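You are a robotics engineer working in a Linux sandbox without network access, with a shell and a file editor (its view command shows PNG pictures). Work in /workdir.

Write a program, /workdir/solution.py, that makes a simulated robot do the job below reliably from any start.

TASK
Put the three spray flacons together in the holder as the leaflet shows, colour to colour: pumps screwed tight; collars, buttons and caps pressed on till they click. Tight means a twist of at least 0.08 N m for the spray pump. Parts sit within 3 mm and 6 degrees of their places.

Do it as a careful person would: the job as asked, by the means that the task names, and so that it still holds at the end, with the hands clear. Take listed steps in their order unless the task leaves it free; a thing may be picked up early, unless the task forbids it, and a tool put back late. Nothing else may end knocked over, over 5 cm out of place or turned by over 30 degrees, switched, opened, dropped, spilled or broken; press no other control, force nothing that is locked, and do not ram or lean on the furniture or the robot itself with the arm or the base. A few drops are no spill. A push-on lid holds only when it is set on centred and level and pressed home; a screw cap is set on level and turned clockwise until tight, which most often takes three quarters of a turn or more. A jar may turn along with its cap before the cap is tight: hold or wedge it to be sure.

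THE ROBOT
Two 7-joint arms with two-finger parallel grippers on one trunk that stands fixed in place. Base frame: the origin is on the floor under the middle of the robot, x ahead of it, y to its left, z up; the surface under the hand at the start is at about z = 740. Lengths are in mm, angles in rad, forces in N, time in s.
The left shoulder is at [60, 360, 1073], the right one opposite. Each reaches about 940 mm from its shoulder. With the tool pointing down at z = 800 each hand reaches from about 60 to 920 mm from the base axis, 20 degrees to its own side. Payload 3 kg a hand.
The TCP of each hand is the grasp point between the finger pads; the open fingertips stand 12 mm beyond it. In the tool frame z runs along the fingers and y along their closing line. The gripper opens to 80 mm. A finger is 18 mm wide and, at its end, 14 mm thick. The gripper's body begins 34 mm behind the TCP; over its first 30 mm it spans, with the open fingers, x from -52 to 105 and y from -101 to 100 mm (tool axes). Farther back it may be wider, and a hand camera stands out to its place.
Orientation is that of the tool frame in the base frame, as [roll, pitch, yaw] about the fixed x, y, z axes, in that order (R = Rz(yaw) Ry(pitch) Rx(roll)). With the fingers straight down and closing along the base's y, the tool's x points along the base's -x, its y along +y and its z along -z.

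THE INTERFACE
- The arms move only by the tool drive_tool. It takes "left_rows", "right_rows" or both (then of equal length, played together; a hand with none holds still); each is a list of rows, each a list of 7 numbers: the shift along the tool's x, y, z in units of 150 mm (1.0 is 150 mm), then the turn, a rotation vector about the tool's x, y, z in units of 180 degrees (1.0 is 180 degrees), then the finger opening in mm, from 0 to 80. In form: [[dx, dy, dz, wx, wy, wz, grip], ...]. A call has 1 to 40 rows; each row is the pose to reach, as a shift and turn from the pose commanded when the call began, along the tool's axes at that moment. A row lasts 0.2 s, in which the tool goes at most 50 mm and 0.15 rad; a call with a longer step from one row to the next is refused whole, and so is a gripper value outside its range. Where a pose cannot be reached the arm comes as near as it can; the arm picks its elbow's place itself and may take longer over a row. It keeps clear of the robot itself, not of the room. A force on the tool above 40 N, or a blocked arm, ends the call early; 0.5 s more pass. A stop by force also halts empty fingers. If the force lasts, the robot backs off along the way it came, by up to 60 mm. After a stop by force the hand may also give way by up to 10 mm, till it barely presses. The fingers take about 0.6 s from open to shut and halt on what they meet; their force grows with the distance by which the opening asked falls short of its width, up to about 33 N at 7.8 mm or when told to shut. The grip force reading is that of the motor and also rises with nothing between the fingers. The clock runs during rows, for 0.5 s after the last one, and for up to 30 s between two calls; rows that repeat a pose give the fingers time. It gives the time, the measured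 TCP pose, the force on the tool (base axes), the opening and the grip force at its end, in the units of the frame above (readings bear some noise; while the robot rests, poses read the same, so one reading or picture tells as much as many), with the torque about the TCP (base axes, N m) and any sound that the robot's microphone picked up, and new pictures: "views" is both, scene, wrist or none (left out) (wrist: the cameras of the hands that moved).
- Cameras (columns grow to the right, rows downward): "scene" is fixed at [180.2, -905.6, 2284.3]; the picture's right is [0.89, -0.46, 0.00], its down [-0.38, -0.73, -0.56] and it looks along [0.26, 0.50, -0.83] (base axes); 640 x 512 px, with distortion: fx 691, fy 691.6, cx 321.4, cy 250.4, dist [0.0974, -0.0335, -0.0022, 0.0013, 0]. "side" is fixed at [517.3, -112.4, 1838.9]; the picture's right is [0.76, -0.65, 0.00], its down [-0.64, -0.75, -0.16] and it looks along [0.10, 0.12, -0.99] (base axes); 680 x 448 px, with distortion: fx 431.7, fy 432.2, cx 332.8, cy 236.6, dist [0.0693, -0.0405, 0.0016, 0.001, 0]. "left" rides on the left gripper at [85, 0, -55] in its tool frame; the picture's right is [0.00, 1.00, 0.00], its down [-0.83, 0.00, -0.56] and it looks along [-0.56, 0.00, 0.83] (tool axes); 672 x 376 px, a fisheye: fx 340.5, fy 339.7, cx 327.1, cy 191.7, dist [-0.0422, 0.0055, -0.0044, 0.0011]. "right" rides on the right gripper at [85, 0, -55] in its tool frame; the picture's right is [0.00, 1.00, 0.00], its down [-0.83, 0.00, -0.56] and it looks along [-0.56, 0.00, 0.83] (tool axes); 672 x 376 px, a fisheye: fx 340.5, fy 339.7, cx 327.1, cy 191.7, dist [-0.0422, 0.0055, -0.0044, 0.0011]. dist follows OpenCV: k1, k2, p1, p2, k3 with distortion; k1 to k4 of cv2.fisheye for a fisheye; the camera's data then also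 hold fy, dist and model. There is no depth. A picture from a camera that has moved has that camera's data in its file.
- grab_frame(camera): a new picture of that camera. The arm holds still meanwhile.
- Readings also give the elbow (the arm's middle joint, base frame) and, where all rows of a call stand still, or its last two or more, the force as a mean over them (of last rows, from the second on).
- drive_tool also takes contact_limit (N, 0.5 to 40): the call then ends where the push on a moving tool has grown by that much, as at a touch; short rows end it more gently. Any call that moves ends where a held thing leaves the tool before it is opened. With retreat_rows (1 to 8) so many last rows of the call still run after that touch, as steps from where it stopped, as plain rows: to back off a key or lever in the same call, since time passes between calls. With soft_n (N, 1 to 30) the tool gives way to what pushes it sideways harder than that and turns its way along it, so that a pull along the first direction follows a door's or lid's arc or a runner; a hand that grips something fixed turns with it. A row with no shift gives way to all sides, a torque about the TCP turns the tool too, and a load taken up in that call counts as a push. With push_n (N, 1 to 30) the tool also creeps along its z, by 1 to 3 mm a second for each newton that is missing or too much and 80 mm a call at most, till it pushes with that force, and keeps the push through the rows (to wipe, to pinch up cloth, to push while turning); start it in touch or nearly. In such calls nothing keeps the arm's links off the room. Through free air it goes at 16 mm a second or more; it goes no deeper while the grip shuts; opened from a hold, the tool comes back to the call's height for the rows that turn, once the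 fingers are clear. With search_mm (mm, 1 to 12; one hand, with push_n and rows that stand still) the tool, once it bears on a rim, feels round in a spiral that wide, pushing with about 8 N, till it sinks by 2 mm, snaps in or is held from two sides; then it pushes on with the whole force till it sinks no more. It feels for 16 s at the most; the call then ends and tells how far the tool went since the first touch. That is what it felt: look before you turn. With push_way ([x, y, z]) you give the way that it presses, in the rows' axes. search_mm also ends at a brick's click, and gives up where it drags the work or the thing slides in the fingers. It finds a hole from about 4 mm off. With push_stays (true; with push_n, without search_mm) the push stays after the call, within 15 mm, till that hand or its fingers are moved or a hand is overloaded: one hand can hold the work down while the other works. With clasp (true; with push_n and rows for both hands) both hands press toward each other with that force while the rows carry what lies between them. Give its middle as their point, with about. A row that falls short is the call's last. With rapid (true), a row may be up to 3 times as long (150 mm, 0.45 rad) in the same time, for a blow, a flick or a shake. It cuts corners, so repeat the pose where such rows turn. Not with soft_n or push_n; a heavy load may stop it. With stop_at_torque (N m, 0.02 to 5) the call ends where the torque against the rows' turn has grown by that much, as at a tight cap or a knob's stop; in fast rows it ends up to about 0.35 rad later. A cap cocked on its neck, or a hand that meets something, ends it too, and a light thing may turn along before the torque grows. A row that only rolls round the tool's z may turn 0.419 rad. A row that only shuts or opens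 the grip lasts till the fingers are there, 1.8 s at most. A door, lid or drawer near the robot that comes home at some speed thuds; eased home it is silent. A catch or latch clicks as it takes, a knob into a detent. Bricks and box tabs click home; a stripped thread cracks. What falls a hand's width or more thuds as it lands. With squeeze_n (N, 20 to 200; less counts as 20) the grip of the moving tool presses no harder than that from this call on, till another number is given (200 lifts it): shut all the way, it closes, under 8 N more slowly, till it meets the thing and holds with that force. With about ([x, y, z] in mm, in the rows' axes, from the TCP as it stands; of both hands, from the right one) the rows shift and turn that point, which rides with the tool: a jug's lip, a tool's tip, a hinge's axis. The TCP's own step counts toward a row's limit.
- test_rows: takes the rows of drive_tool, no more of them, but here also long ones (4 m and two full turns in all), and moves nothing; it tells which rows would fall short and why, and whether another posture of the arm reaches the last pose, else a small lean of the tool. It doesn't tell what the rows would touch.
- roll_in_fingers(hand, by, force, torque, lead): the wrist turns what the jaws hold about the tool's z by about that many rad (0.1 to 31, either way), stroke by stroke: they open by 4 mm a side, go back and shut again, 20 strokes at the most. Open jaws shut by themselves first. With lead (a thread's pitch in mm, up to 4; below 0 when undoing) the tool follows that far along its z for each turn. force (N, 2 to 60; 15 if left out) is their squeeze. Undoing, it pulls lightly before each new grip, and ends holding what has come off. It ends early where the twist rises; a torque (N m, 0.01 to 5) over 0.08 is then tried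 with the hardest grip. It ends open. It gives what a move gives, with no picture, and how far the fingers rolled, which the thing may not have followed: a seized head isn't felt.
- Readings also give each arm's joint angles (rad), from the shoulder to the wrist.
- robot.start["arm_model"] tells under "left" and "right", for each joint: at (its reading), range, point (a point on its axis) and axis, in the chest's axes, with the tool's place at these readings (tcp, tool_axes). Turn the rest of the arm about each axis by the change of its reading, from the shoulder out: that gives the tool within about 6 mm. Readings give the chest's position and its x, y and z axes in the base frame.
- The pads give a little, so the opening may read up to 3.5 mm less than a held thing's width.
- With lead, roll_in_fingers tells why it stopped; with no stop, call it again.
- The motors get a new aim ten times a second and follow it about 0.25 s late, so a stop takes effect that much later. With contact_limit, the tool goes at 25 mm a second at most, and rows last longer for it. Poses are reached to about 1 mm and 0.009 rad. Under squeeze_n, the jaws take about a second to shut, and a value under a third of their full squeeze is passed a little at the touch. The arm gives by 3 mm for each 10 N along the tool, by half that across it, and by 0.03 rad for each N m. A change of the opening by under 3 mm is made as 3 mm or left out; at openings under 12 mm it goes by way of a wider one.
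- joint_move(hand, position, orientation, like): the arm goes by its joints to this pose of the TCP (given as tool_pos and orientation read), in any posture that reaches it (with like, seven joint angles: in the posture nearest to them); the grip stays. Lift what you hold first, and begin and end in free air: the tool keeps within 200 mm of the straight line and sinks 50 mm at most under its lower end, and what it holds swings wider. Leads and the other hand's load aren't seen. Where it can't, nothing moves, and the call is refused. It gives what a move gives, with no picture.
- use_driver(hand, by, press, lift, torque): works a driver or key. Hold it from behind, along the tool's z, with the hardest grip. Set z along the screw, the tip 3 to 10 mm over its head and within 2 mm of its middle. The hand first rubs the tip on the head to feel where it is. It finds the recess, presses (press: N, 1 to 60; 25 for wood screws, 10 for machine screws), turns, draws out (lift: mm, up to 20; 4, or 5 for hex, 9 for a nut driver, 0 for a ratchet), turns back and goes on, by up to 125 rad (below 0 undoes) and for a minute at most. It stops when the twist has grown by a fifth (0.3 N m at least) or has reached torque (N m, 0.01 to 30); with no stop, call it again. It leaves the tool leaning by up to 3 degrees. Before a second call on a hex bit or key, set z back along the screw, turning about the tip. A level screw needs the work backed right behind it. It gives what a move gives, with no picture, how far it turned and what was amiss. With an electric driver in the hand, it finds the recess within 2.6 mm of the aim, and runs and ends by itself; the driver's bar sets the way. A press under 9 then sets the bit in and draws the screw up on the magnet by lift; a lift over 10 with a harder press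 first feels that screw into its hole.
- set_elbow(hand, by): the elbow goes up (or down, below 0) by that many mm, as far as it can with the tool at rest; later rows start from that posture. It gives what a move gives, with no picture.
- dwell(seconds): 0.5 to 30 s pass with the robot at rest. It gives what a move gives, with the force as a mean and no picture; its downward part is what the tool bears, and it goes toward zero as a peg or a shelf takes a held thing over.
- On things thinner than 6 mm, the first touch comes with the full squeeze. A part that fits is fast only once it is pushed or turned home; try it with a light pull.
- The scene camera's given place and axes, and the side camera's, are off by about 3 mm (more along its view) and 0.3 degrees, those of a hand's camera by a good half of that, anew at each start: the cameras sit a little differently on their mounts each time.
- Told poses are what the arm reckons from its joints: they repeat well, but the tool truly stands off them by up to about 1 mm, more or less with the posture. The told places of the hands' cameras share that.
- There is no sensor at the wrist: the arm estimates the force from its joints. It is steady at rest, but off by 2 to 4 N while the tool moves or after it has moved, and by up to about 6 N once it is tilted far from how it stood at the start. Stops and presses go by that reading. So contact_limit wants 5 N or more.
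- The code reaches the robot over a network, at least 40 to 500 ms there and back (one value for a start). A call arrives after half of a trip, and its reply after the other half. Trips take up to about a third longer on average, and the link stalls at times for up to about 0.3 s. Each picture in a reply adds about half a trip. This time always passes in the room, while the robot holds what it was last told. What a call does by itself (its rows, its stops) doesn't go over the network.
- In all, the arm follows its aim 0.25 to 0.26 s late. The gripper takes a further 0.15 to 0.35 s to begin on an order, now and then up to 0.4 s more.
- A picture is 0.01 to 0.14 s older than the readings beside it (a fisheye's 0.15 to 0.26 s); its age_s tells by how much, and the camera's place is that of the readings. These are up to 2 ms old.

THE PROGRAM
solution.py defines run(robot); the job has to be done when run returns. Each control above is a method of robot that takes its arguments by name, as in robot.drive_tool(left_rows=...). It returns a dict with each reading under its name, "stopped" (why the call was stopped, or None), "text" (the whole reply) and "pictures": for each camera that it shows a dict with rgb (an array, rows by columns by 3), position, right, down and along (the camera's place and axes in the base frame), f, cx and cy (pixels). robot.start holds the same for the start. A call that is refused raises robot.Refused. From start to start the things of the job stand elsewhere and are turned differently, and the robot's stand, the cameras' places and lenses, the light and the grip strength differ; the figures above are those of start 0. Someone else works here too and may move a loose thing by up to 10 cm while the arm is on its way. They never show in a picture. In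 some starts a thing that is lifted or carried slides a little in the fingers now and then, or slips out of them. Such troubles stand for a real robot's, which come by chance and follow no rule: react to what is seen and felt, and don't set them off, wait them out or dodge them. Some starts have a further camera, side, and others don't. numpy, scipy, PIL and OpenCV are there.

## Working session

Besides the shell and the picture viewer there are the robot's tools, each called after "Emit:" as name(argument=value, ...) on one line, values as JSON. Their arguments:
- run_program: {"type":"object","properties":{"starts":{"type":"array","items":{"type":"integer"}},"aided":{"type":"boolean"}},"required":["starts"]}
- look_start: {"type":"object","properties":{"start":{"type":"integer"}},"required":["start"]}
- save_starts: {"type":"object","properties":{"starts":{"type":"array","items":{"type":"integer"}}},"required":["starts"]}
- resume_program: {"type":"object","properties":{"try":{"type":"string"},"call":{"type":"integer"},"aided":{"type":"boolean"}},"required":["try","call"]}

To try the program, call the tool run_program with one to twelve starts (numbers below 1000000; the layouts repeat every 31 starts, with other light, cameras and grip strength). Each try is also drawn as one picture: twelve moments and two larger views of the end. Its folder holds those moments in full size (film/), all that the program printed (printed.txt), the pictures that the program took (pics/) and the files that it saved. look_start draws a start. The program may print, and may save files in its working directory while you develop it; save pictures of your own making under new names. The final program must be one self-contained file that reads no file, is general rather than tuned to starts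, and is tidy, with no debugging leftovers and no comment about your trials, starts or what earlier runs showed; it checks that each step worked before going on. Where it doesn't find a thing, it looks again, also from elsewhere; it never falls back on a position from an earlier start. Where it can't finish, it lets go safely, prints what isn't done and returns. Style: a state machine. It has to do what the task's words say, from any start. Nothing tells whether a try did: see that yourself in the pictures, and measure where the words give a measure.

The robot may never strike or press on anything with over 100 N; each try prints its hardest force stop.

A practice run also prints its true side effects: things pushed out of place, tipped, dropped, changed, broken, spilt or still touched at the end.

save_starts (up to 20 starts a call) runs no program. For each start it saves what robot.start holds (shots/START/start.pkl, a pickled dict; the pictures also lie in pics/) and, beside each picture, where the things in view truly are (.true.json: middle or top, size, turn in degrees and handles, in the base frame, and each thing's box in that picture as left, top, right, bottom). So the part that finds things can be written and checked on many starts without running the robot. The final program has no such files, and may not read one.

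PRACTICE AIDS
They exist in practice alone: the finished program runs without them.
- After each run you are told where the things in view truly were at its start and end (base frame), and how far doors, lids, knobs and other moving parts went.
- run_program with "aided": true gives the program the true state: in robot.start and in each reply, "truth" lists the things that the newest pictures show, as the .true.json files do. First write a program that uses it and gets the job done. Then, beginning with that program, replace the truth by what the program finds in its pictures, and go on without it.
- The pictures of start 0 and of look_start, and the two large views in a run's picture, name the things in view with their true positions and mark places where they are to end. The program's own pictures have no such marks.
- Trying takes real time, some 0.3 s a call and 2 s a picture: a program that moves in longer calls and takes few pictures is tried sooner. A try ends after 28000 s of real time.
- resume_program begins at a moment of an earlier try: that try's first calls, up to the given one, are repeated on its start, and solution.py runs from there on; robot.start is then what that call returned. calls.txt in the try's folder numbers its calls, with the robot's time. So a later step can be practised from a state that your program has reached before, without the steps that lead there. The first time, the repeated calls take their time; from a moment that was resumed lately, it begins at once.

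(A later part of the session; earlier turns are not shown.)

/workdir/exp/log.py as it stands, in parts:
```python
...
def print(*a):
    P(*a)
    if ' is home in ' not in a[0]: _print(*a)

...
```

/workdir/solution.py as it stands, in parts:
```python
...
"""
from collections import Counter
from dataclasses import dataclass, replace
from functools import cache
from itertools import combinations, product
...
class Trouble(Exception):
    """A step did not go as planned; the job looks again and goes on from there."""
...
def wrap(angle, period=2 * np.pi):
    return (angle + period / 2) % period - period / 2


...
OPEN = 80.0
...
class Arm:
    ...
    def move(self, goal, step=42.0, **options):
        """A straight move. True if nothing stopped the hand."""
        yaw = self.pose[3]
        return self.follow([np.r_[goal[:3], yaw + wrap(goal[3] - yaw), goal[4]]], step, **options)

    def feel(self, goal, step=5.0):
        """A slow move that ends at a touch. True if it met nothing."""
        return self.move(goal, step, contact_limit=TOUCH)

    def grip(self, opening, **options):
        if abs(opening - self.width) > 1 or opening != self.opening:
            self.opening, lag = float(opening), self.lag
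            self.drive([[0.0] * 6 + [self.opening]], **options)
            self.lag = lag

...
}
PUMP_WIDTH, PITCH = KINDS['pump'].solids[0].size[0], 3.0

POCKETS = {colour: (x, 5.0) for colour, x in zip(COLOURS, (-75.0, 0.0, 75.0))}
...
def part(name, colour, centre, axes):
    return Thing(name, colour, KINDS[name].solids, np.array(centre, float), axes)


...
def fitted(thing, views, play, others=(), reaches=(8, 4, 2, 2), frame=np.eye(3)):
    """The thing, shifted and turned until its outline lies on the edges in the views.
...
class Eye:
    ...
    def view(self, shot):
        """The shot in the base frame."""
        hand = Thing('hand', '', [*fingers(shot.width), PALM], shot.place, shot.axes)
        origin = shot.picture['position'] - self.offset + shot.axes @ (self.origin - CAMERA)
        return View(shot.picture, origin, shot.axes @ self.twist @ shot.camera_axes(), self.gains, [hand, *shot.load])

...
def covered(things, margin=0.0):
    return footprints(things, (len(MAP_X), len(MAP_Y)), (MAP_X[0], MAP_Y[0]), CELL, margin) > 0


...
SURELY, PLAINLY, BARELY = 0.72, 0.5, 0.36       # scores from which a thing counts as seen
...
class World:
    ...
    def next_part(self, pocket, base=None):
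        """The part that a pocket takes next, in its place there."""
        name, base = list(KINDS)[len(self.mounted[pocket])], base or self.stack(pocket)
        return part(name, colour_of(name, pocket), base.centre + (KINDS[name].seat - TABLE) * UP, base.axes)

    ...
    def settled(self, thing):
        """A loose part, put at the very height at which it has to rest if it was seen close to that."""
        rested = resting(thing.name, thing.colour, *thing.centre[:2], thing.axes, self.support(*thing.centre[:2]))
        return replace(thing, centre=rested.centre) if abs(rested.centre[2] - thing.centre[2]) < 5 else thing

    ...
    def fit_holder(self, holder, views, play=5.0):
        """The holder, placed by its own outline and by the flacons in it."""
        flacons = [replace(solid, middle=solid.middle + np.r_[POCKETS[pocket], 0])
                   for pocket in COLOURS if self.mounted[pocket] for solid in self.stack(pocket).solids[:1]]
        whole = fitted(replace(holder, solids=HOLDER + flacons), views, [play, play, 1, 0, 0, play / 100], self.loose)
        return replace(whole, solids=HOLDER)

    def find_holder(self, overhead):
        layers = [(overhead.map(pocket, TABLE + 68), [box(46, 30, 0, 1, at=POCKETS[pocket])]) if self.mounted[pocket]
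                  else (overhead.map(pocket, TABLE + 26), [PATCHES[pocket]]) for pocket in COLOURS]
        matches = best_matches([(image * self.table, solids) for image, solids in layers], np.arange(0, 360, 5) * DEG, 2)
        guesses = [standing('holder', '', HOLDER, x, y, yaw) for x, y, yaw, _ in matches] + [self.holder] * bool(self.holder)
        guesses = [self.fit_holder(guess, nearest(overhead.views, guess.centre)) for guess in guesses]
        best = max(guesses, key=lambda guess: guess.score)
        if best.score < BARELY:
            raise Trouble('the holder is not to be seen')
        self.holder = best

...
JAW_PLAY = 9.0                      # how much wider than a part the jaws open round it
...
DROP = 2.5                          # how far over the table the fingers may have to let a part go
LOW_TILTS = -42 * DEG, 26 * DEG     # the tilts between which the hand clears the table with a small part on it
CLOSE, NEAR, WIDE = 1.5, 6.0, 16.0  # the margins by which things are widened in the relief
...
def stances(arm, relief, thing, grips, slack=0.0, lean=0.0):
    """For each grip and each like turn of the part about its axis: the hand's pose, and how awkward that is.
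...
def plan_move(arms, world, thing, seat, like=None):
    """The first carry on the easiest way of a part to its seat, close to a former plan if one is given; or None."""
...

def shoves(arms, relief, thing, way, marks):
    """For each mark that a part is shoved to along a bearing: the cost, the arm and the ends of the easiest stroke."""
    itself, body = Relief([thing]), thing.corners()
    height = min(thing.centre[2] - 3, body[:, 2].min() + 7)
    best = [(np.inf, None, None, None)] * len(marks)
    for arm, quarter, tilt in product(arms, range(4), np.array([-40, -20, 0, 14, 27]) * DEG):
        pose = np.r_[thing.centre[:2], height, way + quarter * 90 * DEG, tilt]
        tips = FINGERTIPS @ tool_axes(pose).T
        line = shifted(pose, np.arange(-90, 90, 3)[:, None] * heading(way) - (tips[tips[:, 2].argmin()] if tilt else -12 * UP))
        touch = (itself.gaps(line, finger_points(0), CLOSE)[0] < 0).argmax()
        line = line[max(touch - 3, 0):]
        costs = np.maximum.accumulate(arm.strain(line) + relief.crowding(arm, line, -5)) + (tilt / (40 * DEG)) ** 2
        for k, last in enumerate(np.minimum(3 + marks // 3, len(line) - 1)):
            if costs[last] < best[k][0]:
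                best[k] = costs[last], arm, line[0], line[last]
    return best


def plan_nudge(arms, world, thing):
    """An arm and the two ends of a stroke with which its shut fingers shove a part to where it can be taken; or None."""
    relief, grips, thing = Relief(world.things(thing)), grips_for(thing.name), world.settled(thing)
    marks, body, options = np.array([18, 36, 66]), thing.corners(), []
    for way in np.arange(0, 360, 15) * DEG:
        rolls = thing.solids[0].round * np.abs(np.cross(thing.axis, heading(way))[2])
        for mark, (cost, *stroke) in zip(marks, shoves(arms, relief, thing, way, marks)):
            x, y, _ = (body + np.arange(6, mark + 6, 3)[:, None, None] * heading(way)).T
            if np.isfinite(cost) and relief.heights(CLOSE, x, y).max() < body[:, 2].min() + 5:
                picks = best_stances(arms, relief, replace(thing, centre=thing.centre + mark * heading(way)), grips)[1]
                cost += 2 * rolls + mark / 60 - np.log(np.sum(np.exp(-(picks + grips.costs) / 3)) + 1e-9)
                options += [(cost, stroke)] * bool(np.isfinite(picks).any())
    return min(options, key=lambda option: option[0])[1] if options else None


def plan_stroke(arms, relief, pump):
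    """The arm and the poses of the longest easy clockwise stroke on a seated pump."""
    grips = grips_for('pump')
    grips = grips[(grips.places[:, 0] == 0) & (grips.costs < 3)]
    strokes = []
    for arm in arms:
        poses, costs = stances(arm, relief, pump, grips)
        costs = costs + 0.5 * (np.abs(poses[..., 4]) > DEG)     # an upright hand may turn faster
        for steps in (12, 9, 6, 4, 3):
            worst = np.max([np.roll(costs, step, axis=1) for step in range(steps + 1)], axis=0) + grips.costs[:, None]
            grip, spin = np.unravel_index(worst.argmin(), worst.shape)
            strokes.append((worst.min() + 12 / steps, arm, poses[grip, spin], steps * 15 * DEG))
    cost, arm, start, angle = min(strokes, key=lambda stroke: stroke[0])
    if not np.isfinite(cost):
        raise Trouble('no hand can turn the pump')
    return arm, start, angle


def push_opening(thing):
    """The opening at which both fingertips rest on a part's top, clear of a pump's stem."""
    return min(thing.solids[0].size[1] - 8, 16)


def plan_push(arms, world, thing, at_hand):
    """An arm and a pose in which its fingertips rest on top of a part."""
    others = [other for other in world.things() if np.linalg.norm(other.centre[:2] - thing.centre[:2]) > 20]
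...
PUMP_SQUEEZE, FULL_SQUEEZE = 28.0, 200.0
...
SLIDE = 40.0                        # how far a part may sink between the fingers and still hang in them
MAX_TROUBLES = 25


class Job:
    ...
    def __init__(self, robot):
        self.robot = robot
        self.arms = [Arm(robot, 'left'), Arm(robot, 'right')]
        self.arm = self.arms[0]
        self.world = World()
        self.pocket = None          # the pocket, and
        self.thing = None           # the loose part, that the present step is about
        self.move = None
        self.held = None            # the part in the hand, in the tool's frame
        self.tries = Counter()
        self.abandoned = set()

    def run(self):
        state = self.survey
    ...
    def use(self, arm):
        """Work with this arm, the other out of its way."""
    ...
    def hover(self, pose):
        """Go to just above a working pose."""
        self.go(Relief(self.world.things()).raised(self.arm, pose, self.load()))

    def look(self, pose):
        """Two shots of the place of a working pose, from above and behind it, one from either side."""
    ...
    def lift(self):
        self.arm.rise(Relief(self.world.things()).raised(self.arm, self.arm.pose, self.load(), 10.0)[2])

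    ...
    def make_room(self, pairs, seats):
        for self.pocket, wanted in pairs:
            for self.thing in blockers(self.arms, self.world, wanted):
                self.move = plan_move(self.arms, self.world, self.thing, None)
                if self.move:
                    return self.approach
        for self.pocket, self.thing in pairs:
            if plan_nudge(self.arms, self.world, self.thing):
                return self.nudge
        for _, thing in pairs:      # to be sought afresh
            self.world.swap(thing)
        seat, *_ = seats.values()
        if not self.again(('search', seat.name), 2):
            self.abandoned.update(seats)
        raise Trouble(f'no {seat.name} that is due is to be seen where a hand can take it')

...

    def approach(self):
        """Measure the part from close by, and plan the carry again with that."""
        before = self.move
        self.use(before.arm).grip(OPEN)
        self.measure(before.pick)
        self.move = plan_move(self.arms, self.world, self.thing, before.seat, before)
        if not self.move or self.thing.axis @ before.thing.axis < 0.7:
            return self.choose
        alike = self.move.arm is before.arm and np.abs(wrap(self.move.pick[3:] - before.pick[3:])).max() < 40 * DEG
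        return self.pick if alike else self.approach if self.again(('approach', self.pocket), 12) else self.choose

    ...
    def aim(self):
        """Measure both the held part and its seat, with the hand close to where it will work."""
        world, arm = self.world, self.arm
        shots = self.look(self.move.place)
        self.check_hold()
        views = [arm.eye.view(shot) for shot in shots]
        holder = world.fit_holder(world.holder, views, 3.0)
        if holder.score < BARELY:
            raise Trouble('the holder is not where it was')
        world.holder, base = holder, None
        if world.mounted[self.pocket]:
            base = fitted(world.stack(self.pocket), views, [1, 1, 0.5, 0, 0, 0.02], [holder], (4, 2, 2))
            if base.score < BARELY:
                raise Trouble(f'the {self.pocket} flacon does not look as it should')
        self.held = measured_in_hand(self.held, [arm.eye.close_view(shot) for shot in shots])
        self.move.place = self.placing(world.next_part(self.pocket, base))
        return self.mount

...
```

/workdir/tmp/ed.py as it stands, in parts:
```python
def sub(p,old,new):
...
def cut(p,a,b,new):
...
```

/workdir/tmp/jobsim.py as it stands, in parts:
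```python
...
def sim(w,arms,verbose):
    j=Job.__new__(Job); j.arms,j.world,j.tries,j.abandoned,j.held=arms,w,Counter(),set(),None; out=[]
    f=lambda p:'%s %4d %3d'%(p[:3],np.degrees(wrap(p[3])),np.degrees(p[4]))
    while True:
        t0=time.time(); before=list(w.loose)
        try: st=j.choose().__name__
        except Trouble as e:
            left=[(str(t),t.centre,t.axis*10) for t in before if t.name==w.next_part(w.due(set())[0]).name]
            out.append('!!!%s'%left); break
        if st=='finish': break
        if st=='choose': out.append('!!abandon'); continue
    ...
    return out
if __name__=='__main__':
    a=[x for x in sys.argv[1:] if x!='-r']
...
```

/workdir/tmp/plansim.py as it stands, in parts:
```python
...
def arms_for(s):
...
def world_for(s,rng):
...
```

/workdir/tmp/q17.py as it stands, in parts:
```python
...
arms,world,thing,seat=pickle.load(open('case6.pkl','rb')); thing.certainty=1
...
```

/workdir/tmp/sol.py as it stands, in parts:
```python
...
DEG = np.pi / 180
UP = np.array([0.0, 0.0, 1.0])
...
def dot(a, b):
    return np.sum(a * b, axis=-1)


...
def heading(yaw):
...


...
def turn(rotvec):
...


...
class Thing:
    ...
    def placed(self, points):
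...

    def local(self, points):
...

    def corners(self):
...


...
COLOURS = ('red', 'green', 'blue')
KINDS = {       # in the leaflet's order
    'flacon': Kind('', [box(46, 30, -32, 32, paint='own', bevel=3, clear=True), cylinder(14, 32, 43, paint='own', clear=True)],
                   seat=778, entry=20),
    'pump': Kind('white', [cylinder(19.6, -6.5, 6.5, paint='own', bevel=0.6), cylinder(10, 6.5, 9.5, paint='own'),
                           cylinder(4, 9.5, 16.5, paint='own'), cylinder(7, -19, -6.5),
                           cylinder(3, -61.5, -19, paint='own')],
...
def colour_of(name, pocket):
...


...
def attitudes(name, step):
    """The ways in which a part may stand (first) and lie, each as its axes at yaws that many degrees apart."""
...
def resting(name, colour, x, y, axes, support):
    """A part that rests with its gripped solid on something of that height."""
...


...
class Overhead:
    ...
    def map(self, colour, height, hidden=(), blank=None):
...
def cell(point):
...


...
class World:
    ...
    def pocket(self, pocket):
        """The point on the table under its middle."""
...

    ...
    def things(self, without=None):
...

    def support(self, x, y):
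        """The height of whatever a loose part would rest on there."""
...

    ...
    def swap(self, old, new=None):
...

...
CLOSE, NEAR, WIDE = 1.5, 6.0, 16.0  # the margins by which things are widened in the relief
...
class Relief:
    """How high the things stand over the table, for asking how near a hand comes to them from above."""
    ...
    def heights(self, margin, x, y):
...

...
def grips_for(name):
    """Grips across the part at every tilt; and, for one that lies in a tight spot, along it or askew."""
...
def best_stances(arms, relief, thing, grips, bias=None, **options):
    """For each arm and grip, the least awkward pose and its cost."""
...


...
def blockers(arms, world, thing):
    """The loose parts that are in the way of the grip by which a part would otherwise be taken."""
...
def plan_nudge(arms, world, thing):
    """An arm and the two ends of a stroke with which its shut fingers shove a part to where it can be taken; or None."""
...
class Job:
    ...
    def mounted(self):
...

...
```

```bash
cd /workdir/tmp && cat > land.py <<'EOF'
# where a slipped part may land, and whether a first step exists: python land.py name S...
from jobsim import *
def landed(s,name):
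    rng=np.random.default_rng(s); w=world_for(s%31,rng)
    for n in KINDS:
        if n==name: break
        for p in COLOURS: w.mounted[p].append(n)
        w.loose=[t for t in w.loose if t.name!=n]
    mine=[t for t in w.loose if t.name==name]; k=rng.integers(3); order=list(rng.permutation(COLOURS))
    for p in order[:k]:
        w.mounted[p].append(name); t=[t for t in mine if t.colour==colour_of(name,p)][0]; mine.remove(t); w.swap(t)
    p=order[k]; t=[t for t in mine if t.colour==colour_of(name,p)][0]
    for _ in range(3000):
        x,y=t.centre[:2]+rng.random()*(w.pocket(p)-t.centre)[:2]+rng.normal(0,50 if rng.random()<.8 else 150,2)
        ways=attitudes(t.name,40); k=rng.integers(len(ways)) if t.name!='pump' else 1
        ax=turn(rng.uniform(0,7)*UP)@ways[k][0]
        if k==0 and KINDS[t.name].mouth and rng.random()<.3: ax=ax*[1,-1,-1]
        n=resting(t.name,t.colour,x,y,ax,w.support(x,y)); r=Relief(w.things(t)); c=n.corners()
        pts=np.vstack([c,n.placed(np.linspace(-1,1,9)[:,None]*UP*n.solids[0].half[2]),(c+n.centre)/2])
        h=r.heights(CLOSE,pts[:,0],pts[:,1])
        if np.ptp(h)<.1 and h.max()<750 and w.table[cell(n.centre)]: break
    n.certainty=1; w.swap(t,n); return w,n,p
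if __name__=='__main__':
    name=sys.argv[1]
    for s in map(int,sys.argv[2:]):
        w,n,p=landed(s,name); arms=arms_for(s%31)
        pc=best_stances(arms,Relief(w.things(n)),n,grips_for(name))[1]
        how='pick' if np.isfinite(pc).any() else 'blocked' if blockers(arms,w,n) else 'nudge' if plan_nudge(arms,w,n) else 'NONE'
        print(name,s,how,n.centre,'holder',w.holder.local(n.centre)[:2],'rack',w.furniture[-1].local(n.centre)[:2],'reach %.0f'%min(np.linalg.norm(n.centre-a.shoulder) for a in arms),flush=True)
EOF
export OMP_NUM_THREADS=1 OPENBLAS_NUM_THREADS=1
(timeout 520 python land.py button $(seq 0 299) > land_b.txt &  timeout 520 python land.py collar $(seq 300 599) > land_c.txt; wait)
for f in land_b.txt land_c.txt; do awk '{print $3}' $f | sort | uniq -c | tr '\n' ' '; echo; grep NONE $f; done
```

```text
     40 NONE       6 blocked     254 pick 
button 0 NONE [733. -19. 746.] holder [-11. -48.] rack [ 312. -119.] reach 822
button 7 NONE [ 797. -120.  747.] holder [81. 47.] rack [355.  19.] reach 841
button 21 NONE [658.  -9. 746.] holder [-131.   25.] rack [ 427. -134.] reach 767
button 30 NONE [887.  68. 746.] holder [119. -49.] rack [257.  77.] reach 936
button 38 NONE [ 987. -677.  746.] holder [666. 117.] rack [912. 209.] reach 1033
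button 51 NONE [ 971. -137.  746.] holder [ -82. -310.] rack [485. 239.] reach 993
button 52 NONE [843.  35. 746.] holder [ 42. -53.] rack [364.  45.] reach 908
button 53 NONE [941.  10. 746.] holder [-150.  -18.] rack [327.  93.] reach 1002
button 59 NONE [1177. -137.  747.] holder [-498.  -53.] rack [622. 303.] reach 1185
button 61 NONE [926. 230. 747.] holder [208.  91.] rack [ 95. 113.] reach 934
button 75 NONE [907. 191. 753.] holder [  7. 258.] rack [102.  49.] reach 921
button 76 NONE [ 877. -116.  746.] holder [-121.   76.] rack [444.  33.] reach 913
button 89 NONE [850. -88. 747.] holder [-126.  -45.] rack [438.  31.] reach 897
button 90 NONE [877.  34. 747.] holder [-156.   -4.] rack [420.  22.] reach 939
button 91 NONE [ 921. -123.  746.] holder [189. 157.] rack [493. 131.] reach 951
button 110 NONE [804.  18. 747.] holder [-58. -56.] rack [217.  26.] reach 881
button 117 NONE [872. -55. 746.] holder [ -16. -246.] rack [459.  97.] reach 927
button 120 NONE [891. -80. 746.] holder [-122.  -87.] rack [432.  72.] reach 936
button 121 NONE [925. -62. 747.] holder [-253.   42.] rack [521.  60.] reach 971
button 124 NONE [870. -58. 746.] holder [130. -23.] rack [371.  12.] reach 924
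button 126 NONE [ 982. -424.  747.] holder [-521.  -15.] rack [733. 277.] reach 980
button 131 NONE [858. -67. 747.] holder [ 43. 118.] rack [302.  80.] reach 911
button 136 NONE [ 768. -103.  746.] holder [24. 69.] rack [ 410. -205.] reach 821
button 151 NONE [1013. -253.  746.] holder [-305. -194.] rack [606. 191.] reach 1014
button 163 NONE [842.  71. 746.] holder [115. -87.] rack [359.  57.] reach 896
button 176 NONE [1048. -380.  747.] holder [ -52. -506.] rack [755. 292.] reach 1040
button 191 NONE [812. 101. 746.] holder [-19.  81.] rack [370.  90.] reach 860
button 192 NONE [ 803. -112.  746.] holder [-134.   23.] rack [371.  -6.] reach 849
button 194 NONE [857.  44. 746.] holder [ 109. -117.] rack [385.  72.] reach 917
button 197 NONE [827.  46. 747.] holder [122. -41.] rack [389.  44.] reach 891
button 198 NONE [770. -95. 747.] holder [16. 67.] rack [ 402. -202.] reach 825
button 221 NONE [847. -57. 747.] holder [25. 78.] rack [334. -23.] reach 904
button 245 NONE [894.  23. 747.] holder [-176.   -5.] rack [433.  37.] reach 956
button 246 NONE [801.   1. 747.] holder [49. 54.] rack [376.   4.] reach 885
button 262 NONE [1237. -249.  746.] holder [-476.  221.] rack [608. 380.] reach 1226
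button 269 NONE [858.  42. 746.] holder [ 58. -57.] rack [356.  60.] reach 919
button 275 NONE [875. -88. 746.] holder [-129.  -70.] rack [440.  55.] reach 919
button 284 NONE [848. 127. 747.] holder [-63.  88.] rack [337. 119.] reach 884
button 287 NONE [808.  87. 746.] holder [ 99. -53.] rack [344.  22.] reach 860
button 299 NONE [665. -87. 746.] holder [-129.   -3.] rack [500. -71.] reach 740
     12 NONE       7 blocked     281 pick 
collar 349 NONE [820.  62. 752.] holder [ 92. -80.] rack [368.  34.] reach 877
collar 375 NONE [915. -62. 752.] holder [ -82. -135.] rack [367.  78.] reach 961
collar 376 NONE [ 882. -164.  752.] holder [127. 124.] rack [442.   9.] reach 904
collar 437 NONE [863. -21. 748.] holder [-38. -86.] rack [329.  24.] reach 931
collar 464 NONE [ 960. -240.  748.] holder [  87. -364.] rack [564. 155.] reach 964
collar 468 NONE [846. -25. 748.] holder [-41. -68.] rack [334.   7.] reach 914
collar 472 NONE [796.  41. 752.] holder [-76.  79.] rack [194.  18.] reach 864
collar 497 NONE [901.  66. 752.] holder [-90. 194.] rack [392. 155.] reach 947
collar 500 NONE [ 822. -107.  748.] holder [77. 58.] rack [384. -50.] reach 866
collar 504 NONE [801.  68. 752.] holder [ 82. -63.] rack [363.  16.] reach 859
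collar 561 NONE [855.  47. 752.] holder [ 30. -82.] rack [262.  12.] reach 913
collar 592 NONE [827.  47. 752.] holder [ 32. -54.] rack [263. -16.] reach 888
```

```bash
cd /workdir/tmp && cat > land2.py <<'EOF'
from land import *
for line in open(sys.argv[1]):
    name,s,how=line.split()[:3]; s=int(s)
    if how!='NONE': continue
    w,n,p=landed(s,name); arms=arms_for(s%31); h=w.holder
    if np.abs(h.local(n.centre)[:2]).max()>200: continue
    res=[]
    for d in (25,40):
        best=[]
        for way in np.arange(0,360,30)*DEG:
            if dot(heading(way),n.centre-h.centre)>30: continue
            w.holder=replace(h,centre=h.centre+d*heading(way))
            pc=best_stances(arms,Relief(w.things(n)),n,grips_for(name))[1]+grips_for(name).costs
            if np.isfinite(pc).any(): best.append((round(np.degrees(way)),round(float(pc.min()),1)))
        res.append(best)
    w.holder=h
    print(name,s,n.centre,h.local(n.centre)[:2],'leaflet',w.furniture[0].local(n.centre)[:2],res,flush=True)
EOF
export OMP_NUM_THREADS=1 OPENBLAS_NUM_THREADS=1
(timeout 560 python land2.py land_b.txt > l2b.txt &  timeout 560 python land2.py land_c.txt > l2c.txt; wait); cut -c1-170 l2b.txt l2c.txt
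```

```text
button 0 [733. -19. 746.] [-11. -48.] leaflet [-208.   35.] [[(0, 8.0), (30, 7.0), (60, 6.5), (90, 6.5), (120, 7.5)], [(0, 7.1), (30, 3.6), (60, 4.5), (90, 5.4), (120, 7.
button 7 [ 797. -120.  747.] [81. 47.] leaflet [-118.  -13.] [[], [(120, 5.5), (150, 2.4), (180, 1.6), (210, 2.2)]]
button 21 [658.  -9. 746.] [-131.   25.] leaflet [-320.  -57.] [[(0, 4.2), (30, 4.2), (60, 4.0), (90, 3.9), (120, 9.8), (300, 4.6), (330, 4.2)], [(0, 3.1), (30, 3.1), (60
button 30 [887.  68. 746.] [119. -49.] leaflet [-55.  76.] [[], []]
button 52 [843.  35. 746.] [ 42. -53.] leaflet [-132.  -31.] [[], []]
button 53 [941.  10. 746.] [-150.  -18.] leaflet [-30.  12.] [[], []]
button 76 [ 877. -116.  746.] [-121.   76.] leaflet [-74. -96.] [[(60, 11.8)], [(60, 9.6), (90, 10.5), (120, 6.3), (150, 6.3)]]
button 89 [850. -88. 747.] [-126.  -45.] leaflet [-107.  -96.] [[(30, 8.1), (60, 6.7), (90, 6.7), (120, 6.7), (150, 2.8)], [(30, 6.7), (60, 3.4), (90, 3.1), (120, 3.3), (
button 90 [877.  34. 747.] [-156.   -4.] leaflet [-77. -71.] [[], []]
button 91 [ 921. -123.  746.] [189. 157.] leaflet [ -47. -169.] [[], []]
button 110 [804.  18. 747.] [-58. -56.] leaflet [-98. 123.] [[(210, 3.8), (240, 5.9), (270, 3.6), (300, 3.7)], [(210, 3.3), (240, 3.2), (270, 3.2), (300, 3.2)]]
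button 120 [891. -80. 746.] [-122.  -87.] leaflet [-66. -93.] [[], []]
button 124 [870. -58. 746.] [130. -23.] leaflet [-75. -18.] [[], []]
button 131 [858. -67. 747.] [ 43. 118.] leaflet [-52.  33.] [[(90, 3.2), (120, 4.8), (150, 4.8), (180, 4.8), (210, 4.8), (240, 4.8), (270, 3.5)], [(90, 4.9), (120, 4.9), 
button 136 [ 768. -103.  746.] [24. 69.] leaflet [-224.  -78.] [[(90, 3.6), (120, 2.3), (150, 1.9), (180, 1.9), (210, 2.3), (240, 4.0)], [(90, 2.6), (120, 1.3), (150, 1.3
button 163 [842.  71. 746.] [115. -87.] leaflet [-87. -22.] [[(90, 7.1), (120, 4.1), (150, 5.3), (180, 4.1)], [(90, 7.3), (120, 4.1), (150, 7.9), (180, 4.1), (210, 6.9), 
button 191 [812. 101. 746.] [-19.  81.] leaflet [-132.  -53.] [[], [(90, 9.5), (120, 8.3), (150, 8.3), (180, 8.5)]]
button 192 [ 803. -112.  746.] [-134.   23.] leaflet [-138.  -26.] [[(30, 3.8), (60, 3.2), (90, 3.1), (120, 3.1), (150, 3.7), (180, 3.9)], [(30, 3.7), (60, 2.7), (90, 2.7
button 194 [857.  44. 746.] [ 109. -117.] leaflet [-75. -51.] [[(120, 7.1), (150, 7.1), (180, 7.0), (210, 10.3), (240, 10.4)], [(90, 6.7), (120, 6.5), (150, 6.5), (180, 6
button 197 [827.  46. 747.] [122. -41.] leaflet [-125.  -54.] [[(90, 5.8), (150, 4.1)], [(60, 4.6), (90, 4.0), (120, 3.5), (150, 2.8), (180, 4.1)]]
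button 198 [770. -95. 747.] [16. 67.] leaflet [-222.  -69.] [[(90, 2.4), (120, 1.1), (150, 0.3), (180, 0.6), (210, 1.3), (240, 4.5)], [(60, 6.4), (90, 1.3), (120, 0.1), (
button 221 [847. -57. 747.] [25. 78.] leaflet [-146.   12.] [[], [(150, 3.8), (180, 3.8), (210, 3.8)]]
button 245 [894.  23. 747.] [-176.   -5.] leaflet [-62. -83.] [[], []]
button 246 [801.   1. 747.] [49. 54.] leaflet [-155.  -34.] [[], [(180, 3.7), (210, 4.8)]]
button 269 [858.  42. 746.] [ 58. -57.] leaflet [-117.  -26.] [[], []]
button 275 [875. -88. 746.] [-129.  -70.] leaflet [-82. -99.] [[], [(120, 12.2), (180, 6.0), (210, 6.0)]]
button 284 [848. 127. 747.] [-63.  88.] leaflet [-94. -31.] [[(90, 3.4), (120, 2.7), (150, 3.1), (180, 3.4), (210, 4.9)], [(90, 2.6), (120, 1.7), (150, 1.6), (180, 1.9), 
button 287 [808.  87. 746.] [ 99. -53.] leaflet [-120.   -4.] [[(120, 10.0), (150, 9.4), (180, 9.6), (210, 9.3)], [(120, 8.6), (150, 3.5), (180, 7.8), (210, 9.1)]]
button 299 [665. -87. 746.] [-129.   -3.] leaflet [-325. -128.] [[(0, 6.5), (30, 3.1), (60, 3.1), (90, 3.1), (120, 3.1), (150, 4.3)], [(0, 3.3), (30, 2.3), (60, 2.6), (90
collar 349 [820.  62. 752.] [ 92. -80.] leaflet [-111.  -29.] [[(90, 3.0), (120, 2.3), (150, 2.6), (180, 2.6), (210, 2.9), (240, 9.3)], [(90, 2.0), (120, 1.8), (150, 1.8)
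collar 375 [915. -62. 752.] [ -82. -135.] leaflet [-81. -37.] [[], []]
collar 376 [ 882. -164.  752.] [127. 124.] leaflet [-121.  -97.] [[(90, 8.3), (120, 8.3), (150, 8.3), (180, 8.3), (210, 8.3)], [(60, 8.3), (90, 8.3), (120, 8.3), (150, 8.
collar 437 [863. -21. 748.] [-38. -86.] leaflet [-128.    9.] [[], []]
collar 468 [846. -25. 748.] [-41. -68.] leaflet [-146.    7.] [[], [(150, 3.6), (210, 4.1)]]
collar 472 [796.  41. 752.] [-76.  79.] leaflet [-103.  147.] [[(180, 6.0), (210, 6.0)], [(180, 4.8), (210, 2.6), (240, 5.2), (270, 6.0)]]
collar 497 [901.  66. 752.] [-90. 194.] leaflet [-30. -81.] [[], []]
collar 500 [ 822. -107.  748.] [77. 58.] leaflet [-176.  -35.] [[(150, 4.5), (180, 4.3)], [(120, 3.3), (150, 1.6), (180, 1.6), (210, 2.7)]]
collar 504 [801.  68. 752.] [ 82. -63.] leaflet [-128.  -21.] [[(90, 8.6), (120, 6.5), (150, 7.6), (180, 8.3)], [(90, 7.6), (120, 1.8), (150, 1.8), (180, 2.0), (210, 3.5)
collar 561 [855.  47. 752.] [ 30. -82.] leaflet [-130.   77.] [[(150, 7.1), (180, 4.2), (210, 7.1)], [(120, 10.0), (150, 8.9), (180, 6.7), (210, 10.9), (240, 4.2)]]
collar 592 [827.  47. 752.] [ 32. -54.] leaflet [-158.   81.] [[], []]
```

```bash
cd /workdir && cat tmp/ed.py; echo ----; cat build.py; echo ----; cat exp/log.py; echo ----; ls exp; cat tmp/sum.sh; echo ---; cat tmp/res.py | head -40; grep -n -i "left the\|stopped" runs/035_start63/calls.txt | head; sed -n 1,3p runs/035_start63/calls.txt | cut -c1-200
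```

```text
def sub(p,old,new):
    p='/workdir/src/'+p; s=open(p).read(); assert s.count(old)==1,(p,old,s.count(old)); open(p,'w').write(s.replace(old,new))
def cut(p,a,b,new):
    p='/workdir/src/'+p; s=open(p).read(); i=s.index(a); j=s.index(b,i); open(p,'w').write(s[:i]+new+s[j:])
H,G,A,T,V,S,W,P,J='00_head.py 10_geometry.py 20_arm.py 30_things.py 40_vision.py 50_survey.py 55_world.py 60_planning.py 70_job.py'.split()
----
import glob,sys
parts=[open(f).read().strip('\n') for f in sorted(glob.glob('/workdir/src/*.py'))+sys.argv[1:]]
open('/workdir/solution.py','w').write('\n\n\n'.join(parts)+'\n')
if len(sys.argv)==1: open('/workdir/tmp/sol.py','w').write('\n\n\n'.join(parts)+'\n')
----
# ---------------------------------------------------------------- dev logging
import pickle, time, traceback, sys
np.set_printoptions(precision=1, suppress=True, linewidth=220)
LOG = {'shots': [], 'states': [], 'calls': []}
CLOCK = {'t': 0.0, 'calls': 0, 'truth': None}
RESUME = None
STOP_AT = None
MAX_TROUBLES = 7

def P(*a):
    if 'f' not in CLOCK: CLOCK['f'] = open('log.txt', 'w')
    _print('[%d %.0f]' % (CLOCK['calls'], CLOCK['t']), *a, flush=True, file=CLOCK['f'])

_print = print
def print(*a):
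    P(*a)
    if ' is home in ' not in a[0]: _print(*a)

def fp(p):
    return '(%.1f %.1f %.1f | %.0f %.0f)' % (*p[:3], np.degrees(wrap(p[3])), np.degrees(p[4]))

def ft(t):
    if t is None: return 'None'
    return '%s %s ax%s sc%.2f ce%.2f' % (t, t.centre, np.array2string(t.axis, precision=2), t.score, t.certainty)

def vs_truth(t):
    if t is None or not CLOCK['truth']: return ''
    c = [x for x in CLOCK['truth'] if x['name'].split()[-1] == t.name]
    if not c: return ''
    m = t.placed(np.array([0, 0, {'flacon': 5.5, 'pump': -22.5, 'holder': 13}.get(t.name, 0)]))
    x = min(c, key=lambda x: np.linalg.norm(m - x['centre']))
    return ' ERR%s tilt%s' % (m - x['centre'], x['tilt'])

class Spy:
    def __init__(self, robot):
        self._r = robot; self.start = robot.start; self.Refused = robot.Refused
    def __getattr__(self, name):
        f = getattr(self._r, name)
        def call(**kw):
            CLOCK['calls'] += 1
            try:
                r = f(**kw)
            except self.Refused as e:
                P('REFUSED', name, str(e)[:300]); raise
            CLOCK['t'] = r.get('time', CLOCK['t'])
            if r.get('truth') is not None and name == 'grab_frame': CLOCK['truth'] = r['truth']
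            opts = {k: v for k, v in kw.items() if k not in ('left_rows', 'right_rows', 'camera', 'like', 'position', 'orientation', 'hand', 'push_way')}
            if name == 'drive_tool':
                h = 'left' if 'left_rows' in kw else 'right'
                LOG['calls'].append((CLOCK['calls'], CLOCK.get('state'), h, kw[h + '_rows'][-1], opts, {k[len(h) + 1:]: v for k, v in r.items() if k.startswith(h)}, r.get('stopped')))
                if opts or r.get('stopped') or r.get('heard') or CLOCK.get('state') == 'tighten' and not any(kw[h + '_rows'][-1][:3]):
                    P('   ', h[0], len(kw[h + '_rows']), ' '.join('%s=%s' % (k[:6], v) for k, v in opts.items()), '->', np.array(r[h + '_tool_pos']), 'F', np.array(r[h + '_wrist_force']), 'Mz', r[h + '_moment'][2], 'w', r[h + '_grip_width'],
                      ('STOP ' + str(r['stopped']).split('):')[-1][:70]) if r.get('stopped') else '', ('HEARD ' + str(r['heard'])) if r.get('heard') else '')
            elif r.get('stopped') or r.get('heard'):
                P('   ', name, r.get('stopped'), r.get('heard'))
            return r
        return call

import types
_m = sys.modules['sol'] = types.ModuleType('sol')
for _k, _v in list(globals().items()):
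    if isinstance(_v, type) and _v.__module__ == __name__:
        _v.__module__ = 'sol'; setattr(_m, _k, _v)

def _getstate(self):
    return {k: v for k, v in self.__dict__.items() if k != 'robot'}
Arm.__getstate__ = _getstate

def after(owner, name, tell):
    f = owner[name] if isinstance(owner, dict) else getattr(owner, name)
    def g(*a, **k):
        t0 = time.process_time(); r = f(*a, **k); tell(r, time.process_time() - t0, *a, **k); return r
    g.__name__ = name
    if isinstance(owner, dict): owner[name] = g
    else: setattr(owner, name, g)

def _shot(r, dt, arm, *a, **k):
    LOG['shots'].append(dict(call=CLOCK['calls'], hand=arm.name, truth=CLOCK['truth'], state=CLOCK.get('state'),
                             shot=replace(r, picture={k: v for k, v in r.picture.items() if k != 'rgb'})))
after(Arm, 'shot', _shot)
def _update(r, dt, w, *a, **k):
    P('  update %.0fs' % dt, 'missing', w.missing(), 'holder', w.holder.centre, '%.0f' % np.degrees(bearing(w.holder.axes[:, 0])), '%.2f' % w.holder.score)
    if not CLOCK.get('updated') or w.missing():
        for t in w.loose: P('     ', ft(t))
    CLOCK['updated'] = True
after(World, 'update', _update)
after(World, 'find_again', lambda r, dt, w, known, *a, **k: P('  seen', ft(r), 'moved', '' if r is None else r.centre - known.centre, vs_truth(r)))
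def _holder(r, dt, w, h, *a, **k):
    if CLOCK.get('state') != 'survey': P('  holder', r.centre, '%.1f sc%.2f' % (np.degrees(bearing(r.axes[:, 0])), r.score), 'moved', r.centre - h.centre, vs_truth(r))
after(World, 'fit_holder', _holder)
after(globals(), 'measured_in_hand', lambda r, dt, held, *a, **k: P('  in hand', ft(r), 'shift', r.centre - held.centre, 'turn', np.degrees(Rotation.from_matrix(r.axes @ held.axes.T).as_rotvec())))
after(globals(), 'plan_move', lambda m, dt, *a, **k: P('  plan', 'None' if m is None else '%s %s -> %s w%.0f cost %.1f %s %.1fs' % (m.arm.name, fp(m.pick), fp(m.place), m.width, m.cost, '' if m.goal is m.seat else 'BENCH' if m.seat else 'ASIDE', dt)))
after(globals(), 'plan_stroke', lambda r, dt, *a, **k: P('  stroke', r[0].name, fp(r[1]), np.degrees(r[2])))
after(Job, 'placing', lambda r, dt, job, goal: P('  placing', fp(r), 'goal', goal.centre, 'base-pocket', (goal.centre - job.world.pocket(job.pocket))[:2]))
after(Job, 'height_on_seat', lambda r, dt, job, *a: P('  HEIGHT', None if r is None else round(r, 2)))

def _run(self, state=None):
    state = state or self.survey
    while state:
        CLOCK['state'] = state.__name__
        LOG['states'].append((CLOCK['calls'], state.__name__, pickle.dumps({k: v for k, v in self.__dict__.items() if k != 'robot'})))
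        if state.__name__ != 'choose': P(state.__name__.upper(), self.pocket, self.thing or '', 'j3 %.1f' % self.arm.joints[2])
        if STOP_AT and STOP_AT(self, state.__name__): return
        try:
            state = state()
        except (Trouble, self.robot.Refused) as trouble:
            print(f'TROUBLE {CLOCK["state"]} {CLOCK["calls"]}: {trouble}.')
            state = self.recover if self.again('anything', MAX_TROUBLES) else self.finish

def run(robot):
    spy = Spy(robot)
    try:
        if RESUME:
            call, name, blob = RESUME
            job = Job.__new__(Job); job.__dict__.update(pickle.loads(blob)); job.robot = spy; CLOCK['calls'] = call
            for arm in job.arms: arm.robot = spy
            _run(job, getattr(job, name))
        else:
            _run(Job(spy))
    except Exception:
        print(traceback.format_exc())
    finally:
        LOG['shots'] = pickle.dumps(LOG['shots'])
        import gzip; pickle.dump(LOG, gzip.open('log.pkl.gz', 'wb', 1))
        P('cpu %.0f' % time.process_time(), 'module', __name__)
----
c1.py
e1.py
e2.py
e3.py
e4.py
e5.py
e6.py
e7.py
e8.py
e9.py
lib.py
log.py
t1.py
t2.py
#!/bin/bash
# sum.sh batch
for r in /workdir/runs/$1_*; do l=$r/log.txt; echo $(basename $r) net $(( $(grep -o "HEARD.*" $l | grep -o snap | wc -l) - $(grep -o "HEARD.*" $l | grep -o pop | wc -l) )) pop $(grep -c "HEARD.*pop" $l) pushH $(grep -c PUSH_HOME $l) tight $(grep -c "] TIGHTEN" $l) mount $(grep -c "] MOUNT" $l) search $(grep -c "search" $l) bench $(grep -c "] SET_DOWN" $l) nudge $(grep -c "] NUDGE" $l) slips $(grep "left the tool" $l | grep -vc TROUBLE) $(grep -o "HEARD.*" $l | grep -v "snap\|pop" | tr '\n' ' ') $(tail -1 $l | cut -d' ' -f1-4); done
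---
# python res.py RUN CALL [STATE] [stop-expr] : dev build that resumes the job state stored at (or before) that call
import sys,gzip,pickle,glob,subprocess
run,call=sys.argv[1],int(sys.argv[2]); name=sys.argv[3] if len(sys.argv)>3 and sys.argv[3]!='-' else None
L=pickle.load(gzip.open(glob.glob(f'/workdir/runs/{run}')[0]+'/log.pkl.gz'))
c,n,b=[x for x in L['states'] if x[0]<=call and name in(None,x[1])][-1]
s=open('/workdir/exp/log.py').read().replace('RESUME = None',f'RESUME = ({c}, {n!r}, {b!r})')
if len(sys.argv)>4: s=s.replace('STOP_AT = None','STOP_AT = lambda job, state: '+sys.argv[4])
open('/workdir/tmp/res_log.py','w').write(s); subprocess.run(['python','/workdir/build.py','/workdir/tmp/res_log.py']); print('resume at call',c,n)
1 2.4 s joint_move
2 4.6 s joint_move
3 7.2 s drive_tool
```

```bash
cd /workdir && cp -r src tmp/src_031 && cd tmp && cat > edit_shift.py <<'EOF'
from ed import *
sub(H,"from collections import Counter\n","from collections import Counter\nfrom copy import copy\n")
sub(T,"PUMP_WIDTH, PITCH = KINDS['pump'].solids[0].size[0], 3.0\n",
      "FLACON_DEPTH, PUMP_WIDTH, PITCH = KINDS['flacon'].solids[0].size[1], KINDS['pump'].solids[0].size[0], 3.0\n")
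sub(W,'''    def find_holder(self, overhead):
''','''    def measure_holder(self, views):
        """Note where the holder stands in views from close by."""
        holder = self.fit_holder(self.holder, views, 3.0)
        if holder.score < BARELY:
            raise Trouble('the holder is not where it was')
        self.holder = holder

    def find_holder(self, overhead):
''')
sub(P,"LOW_TILTS = ","HOLDER_SHIFT = 40.0                 # how far the holder may be drawn aside, once\nLOW_TILTS = ")
sub(P,'''def shoves(arms, relief, thing, way, marks):
''','''def pick_cost(arms, relief, thing):
    """Low if there are many easy ways to take a part, infinite if there is none."""
    grips = grips_for(thing.name)
    costs = best_stances(arms, relief, thing, grips)[1] + grips.costs
    return -np.log(np.sum(np.exp(-costs / 3))) if np.isfinite(costs).any() else np.inf


def cheapest(options):
    """Of pairs of a cost and a plan, the plan that costs least; None if none has a finite cost."""
    cost, plan = min(options, key=lambda option: option[0], default=(np.inf, None))
    return plan if np.isfinite(cost) else None


def shoves(arms, relief, thing, way, marks):
''')
cut(P,"def plan_nudge(","def plan_stroke(",'''def plan_nudge(arms, world, thing):
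    """An arm and the two ends of a stroke with which its shut fingers shove a part to where it can be taken; or None."""
    relief, thing = Relief(world.things(thing)), world.settled(thing)
    marks, body, options = np.array([18, 36, 66]), thing.corners(), []
    for way in np.arange(0, 360, 15) * DEG:
        rolls = thing.solids[0].round * np.abs(np.cross(thing.axis, heading(way))[2])
        for mark, (cost, *stroke) in zip(marks, shoves(arms, relief, thing, way, marks)):
            x, y, _ = (body + np.arange(6, mark + 6, 3)[:, None, None] * heading(way)).T
            if np.isfinite(cost) and relief.heights(CLOSE, x, y).max() < body[:, 2].min() + 5:
                shoved = replace(thing, centre=thing.centre + mark * heading(way))
                options.append((cost + 2 * rolls + mark / 60 + pick_cost(arms, relief, shoved), stroke))
    return cheapest(options)


def flacon_stances(arm, world, pocket, grips):
    """The stances for a flacon that stands in its pocket, with whatever is mounted on it."""
    stack = world.stack(pocket)
    body, *rest = stack.solids
    relief = Relief([replace(stack, solids=rest), *(thing for thing in world.things() if str(thing) != str(stack))])
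    return stances(arm, relief, part('flacon', pocket, stack.placed(body.middle), stack.axes), grips)


def plan_shift(arms, world, thing):
    """An arm and the two ends of a stroke with which it draws the holder away from a part, by a flacon; or None."""
    grips, after, options = grips_for('flacon'), copy(world), []
    grips = grips[grips.widths == FLACON_DEPTH]
    taken = (covered([*world.furniture, *world.loose], 5) | ~world.table) & ~covered([world.holder], 5)
    for way in np.arange(60, 301, 30) * DEG:
        after.holder = replace(world.holder, centre=world.holder.centre + HOLDER_SHIFT * heading(way))
        cost = 3 * pick_cost(arms, Relief(after.things(thing)), world.settled(thing)) + np.cos(way)
        if not np.isfinite(cost) or np.any(covered([after.holder]) & taken):
            continue
        for arm, pocket in product(arms, filter(world.mounted.get, COLOURS)):
            (starts, first), (ends, last) = (flacon_stances(arm, state, pocket, grips) for state in (world, after))
            costs = first + last + grips.costs[:, None] + abs(POCKETS[pocket][0]) / 25
            best = np.unravel_index(costs.argmin(), costs.shape)
            options.append((cost + costs[best], (arm, starts[best], ends[best])))
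    return cheapest(options)


''')
sub(J,"MAX_TROUBLES = 25\n","DRAG = 20.0                         # the force at which the hand gives up drawing the holder aside\nMAX_TROUBLES = 25\n")
sub(J,"        self.abandoned = set()\n","        self.abandoned = set()\n        self.holder_shifted = False\n")
sub(J,'''                return self.nudge
''','''                return self.nudge
            if not self.holder_shifted and plan_shift(self.arms, self.world, self.thing):
                return self.shift_holder
''')
sub(J,'''    def approach(self):
''','''    def shift_holder(self):
        """Draw the holder a little aside by one of its flacons, to get at a part that lies close to it."""
        arm, start, _ = plan_shift(self.arms, self.world, self.thing)
        self.use(arm).grip(OPEN)
        self.world.measure_holder([arm.eye.view(shot) for shot in self.look(start)])
        if stroke := plan_shift(self.arms, self.world, self.thing):
            arm, start, end = stroke
            self.use(arm).grip(FLACON_DEPTH + JAW_PLAY)
            self.hover(start)
            if arm.feel(start):
                self.holder_shifted = True
                arm.grip(0, squeeze_n=FULL_SQUEEZE)
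                arm.move(end, step=3, contact_limit=DRAG)
                arm.grip(FLACON_DEPTH + JAW_PLAY)
            self.lift()
        return self.survey

    def approach(self):
''')
sub(J,'''        holder = world.fit_holder(world.holder, views, 3.0)
        if holder.score < BARELY:
            raise Trouble('the holder is not where it was')
        world.holder, base = holder, None
        if world.mounted[self.pocket]:
            base = fitted(world.stack(self.pocket), views, [1, 1, 0.5, 0, 0, 0.02], [holder], (4, 2, 2))
''','''        world.measure_holder(views)
        base = None
        if world.mounted[self.pocket]:
            base = fitted(world.stack(self.pocket), views, [1, 1, 0.5, 0, 0, 0.02], [world.holder], (4, 2, 2))
''')
sub(J,'''        holder = world.fit_holder(world.holder, views, 3.0)
        if holder.score < BARELY:
            raise Trouble('the holder is not where it was')
        world.holder = holder
''','''        world.measure_holder(views)
''')
EOF
python edit_shift.py && cd .. && python build.py && cp tmp/final_031.py solution.py && cd tmp && cat > land3.py <<'EOF'
from land import *
f=lambda p:'%s %4d %3d'%(p[:3],np.degrees(wrap(p[3])),np.degrees(p[4]))
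for line in open(sys.argv[1]):
    name,s,how=line.split()[:3]; s=int(s)
    if how!='NONE': continue
    w,n,p=landed(s,name); arms=arms_for(s%31); h=w.holder
    if np.abs(h.local(n.centre)[:2]).max()>200: continue
    t=time.time(); r=plan_shift(arms,w,n); dt=time.time()-t
    if not r: print(name,s,None); continue
    arm,a,b=r; w.holder=replace(h,centre=h.centre+b[:3]-a[:3]); m=plan_move(arms,w,n,w.next_part(p))
    print(name,s,arm.name,f(a),h.local(a[:3]),b[:3]-a[:3],'%.0fs'%dt,m and '%.0f'%m.cost,flush=True)
EOF
export OMP_NUM_THREADS=1 OPENBLAS_NUM_THREADS=1
(timeout 560 python land3.py land_b.txt > l3b.txt 2>&1 &  timeout 560 python land3.py land_c.txt > l3c.txt 2>&1; wait); cut -c1-170 l3b.txt l3c.txt
```

```text
Traceback (most recent call last):
  File "/workdir/tmp/land3.py", line 8, in <module>
    t=time.time(); r=plan_shift(arms,w,n); dt=time.time()-t
                     ~~~~~~~~~~^^^^^^^^^^
  File "/workdir/tmp/sol.py", line 1300, in plan_shift
    best = np.unravel_index(costs.argmin(), costs.shape)
                            ~~~~~~~~~~~~^^
ValueError: attempt to get argmin of an empty sequence
Traceback (most recent call last):
  File "/workdir/tmp/land3.py", line 8, in <module>
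    t=time.time(); r=plan_shift(arms,w,n); dt=time.time()-t
                     ~~~~~~~~~~^^^^^^^^^^
  File "/workdir/tmp/sol.py", line 1300, in plan_shift
    best = np.unravel_index(costs.argmin(), costs.shape)
                            ~~~~~~~~~~~~^^
ValueError: attempt to get argmin of an empty sequence
```

```bash
cd /workdir/tmp && python -c "
from sol import *
print(np.unique(grips_for('flacon').widths))
from ed import sub,P
sub(P,'grips[grips.widths == FLACON_DEPTH]','grips[np.isclose(grips.widths, FLACON_DEPTH)]')" && cd .. && python build.py && cp tmp/final_031.py solution.py && cd tmp
export OMP_NUM_THREADS=1 OPENBLAS_NUM_THREADS=1
(timeout 560 python land3.py land_b.txt > l3b.txt 2>&1 &  timeout 560 python land3.py land_c.txt > l3c.txt 2>&1; wait); cut -c1-170 l3b.txt l3c.txt
```

```text
[14. 30. 46.]
button 0 left [766.  23. 810.]  -26   6 [ 0.  5. 70.] [20. 35.  0.] 5s 16
button 7 right [740. -52. 804.]  101   0 [ 3.  5. 64.] [-40.   0.   0.] 6s 29
button 21 left [715.   9. 804.] -142   0 [-75.   5.  64.] [ 0. 40.  0.] 4s 8
button 30 None
button 52 None
button 53 None
button 76 left [678. -52. 804.] -178   0 [75.  5. 64.] [-35.  20.   0.] 2s 18
button 89 left [789.  34. 810.]  -85  12 [-0.  5. 70.] [-40.   0.   0.] 5s 3
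button 90 None
button 91 None
button 110 right [732. -30. 804.]  -11   0 [ 3.  5. 64.] [-20. -35.   0.] 4s 4
button 120 None
button 124 None
button 131 right [740. -52. 804.]  101   0 [ 3.  5. 64.] [-35. -20.   0.] 6s 5
button 136 right [719. -56. 804.]   67   0 [ 0.  5. 64.] [-40.   0.   0.] 5s 12
button 163 left [695.  68. 804.] -140   0 [-0.  5. 64.] [-20.  35.   0.] 5s 16
button 191 left [692.  88. 804.] -135   0 [75.  5. 64.] [-20.  35.   0.] 3s 19
button 192 right [650.  31. 804.]  141   0 [75.  5. 64.] [-35.  20.   0.] 4s 8
button 194 left [695.  68. 804.] -140   0 [-0.  5. 64.] [-20.  35.   0.] 5s 18
button 197 right [640. 123. 804.]  171   0 [-75.   5.  64.] [-35.  20.   0.] 6s 3
button 198 right [719. -56. 804.]   67   0 [ 0.  5. 64.] [-40.   0.   0.] 6s 1
button 221 right [777. -25. 810.]   83   6 [-0.  5. 70.] [-35. -20.   0.] 4s 25
button 245 None
button 246 left [745.  43. 804.]  -82   0 [ 0.  5. 64.] [-40.   0.   0.] 6s 28
button 269 None
button 275 left [789.  34. 810.]  -85   6 [-0.  5. 70.] [-40.   0.   0.] 3s 19
button 284 left [745. 141. 804.] -135   0 [-0.  5. 64.] [-35.  20.   0.] 6s 2
button 287 left [695.  68. 804.] -140   0 [-0.  5. 64.] [-35.  20.   0.] 3s 15
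button 299 left [697.  39. 804.] -108   0 [ 0.  5. 64.] [ 0. 40.  0.] 3s 15
collar 349 left [695.  68. 804.] -140   0 [-0.  5. 64.] [-20.  35.   0.] 6s 11
collar 375 None
collar 376 right [777. -25. 810.]   83   6 [-0.  5. 70.] [-40.   0.   0.] 5s 23
collar 437 None
collar 468 left [770.   8. 810.]  -86  12 [-3.  5. 70.] [-35.  20.   0.] 4s 21
collar 472 right [738. -46. 810.]  101   6 [-3.  5. 70.] [-35. -20.   0.] 4s 11
collar 497 None
collar 500 right [777. -25. 810.]   83   6 [-0.  5. 70.] [-40.   0.   0.] 4s 20
collar 504 left [695.  68. 804.] -140   0 [-0.  5. 64.] [-35.  20.   0.] 5s 11
collar 561 left [770.  11. 810.]  -86  12 [-0.  5. 70.] [-20. -35.   0.] 4s 13
collar 592 None
```

```bash
cd /workdir && python build.py exp/log.py
```

```text
(no output)
```

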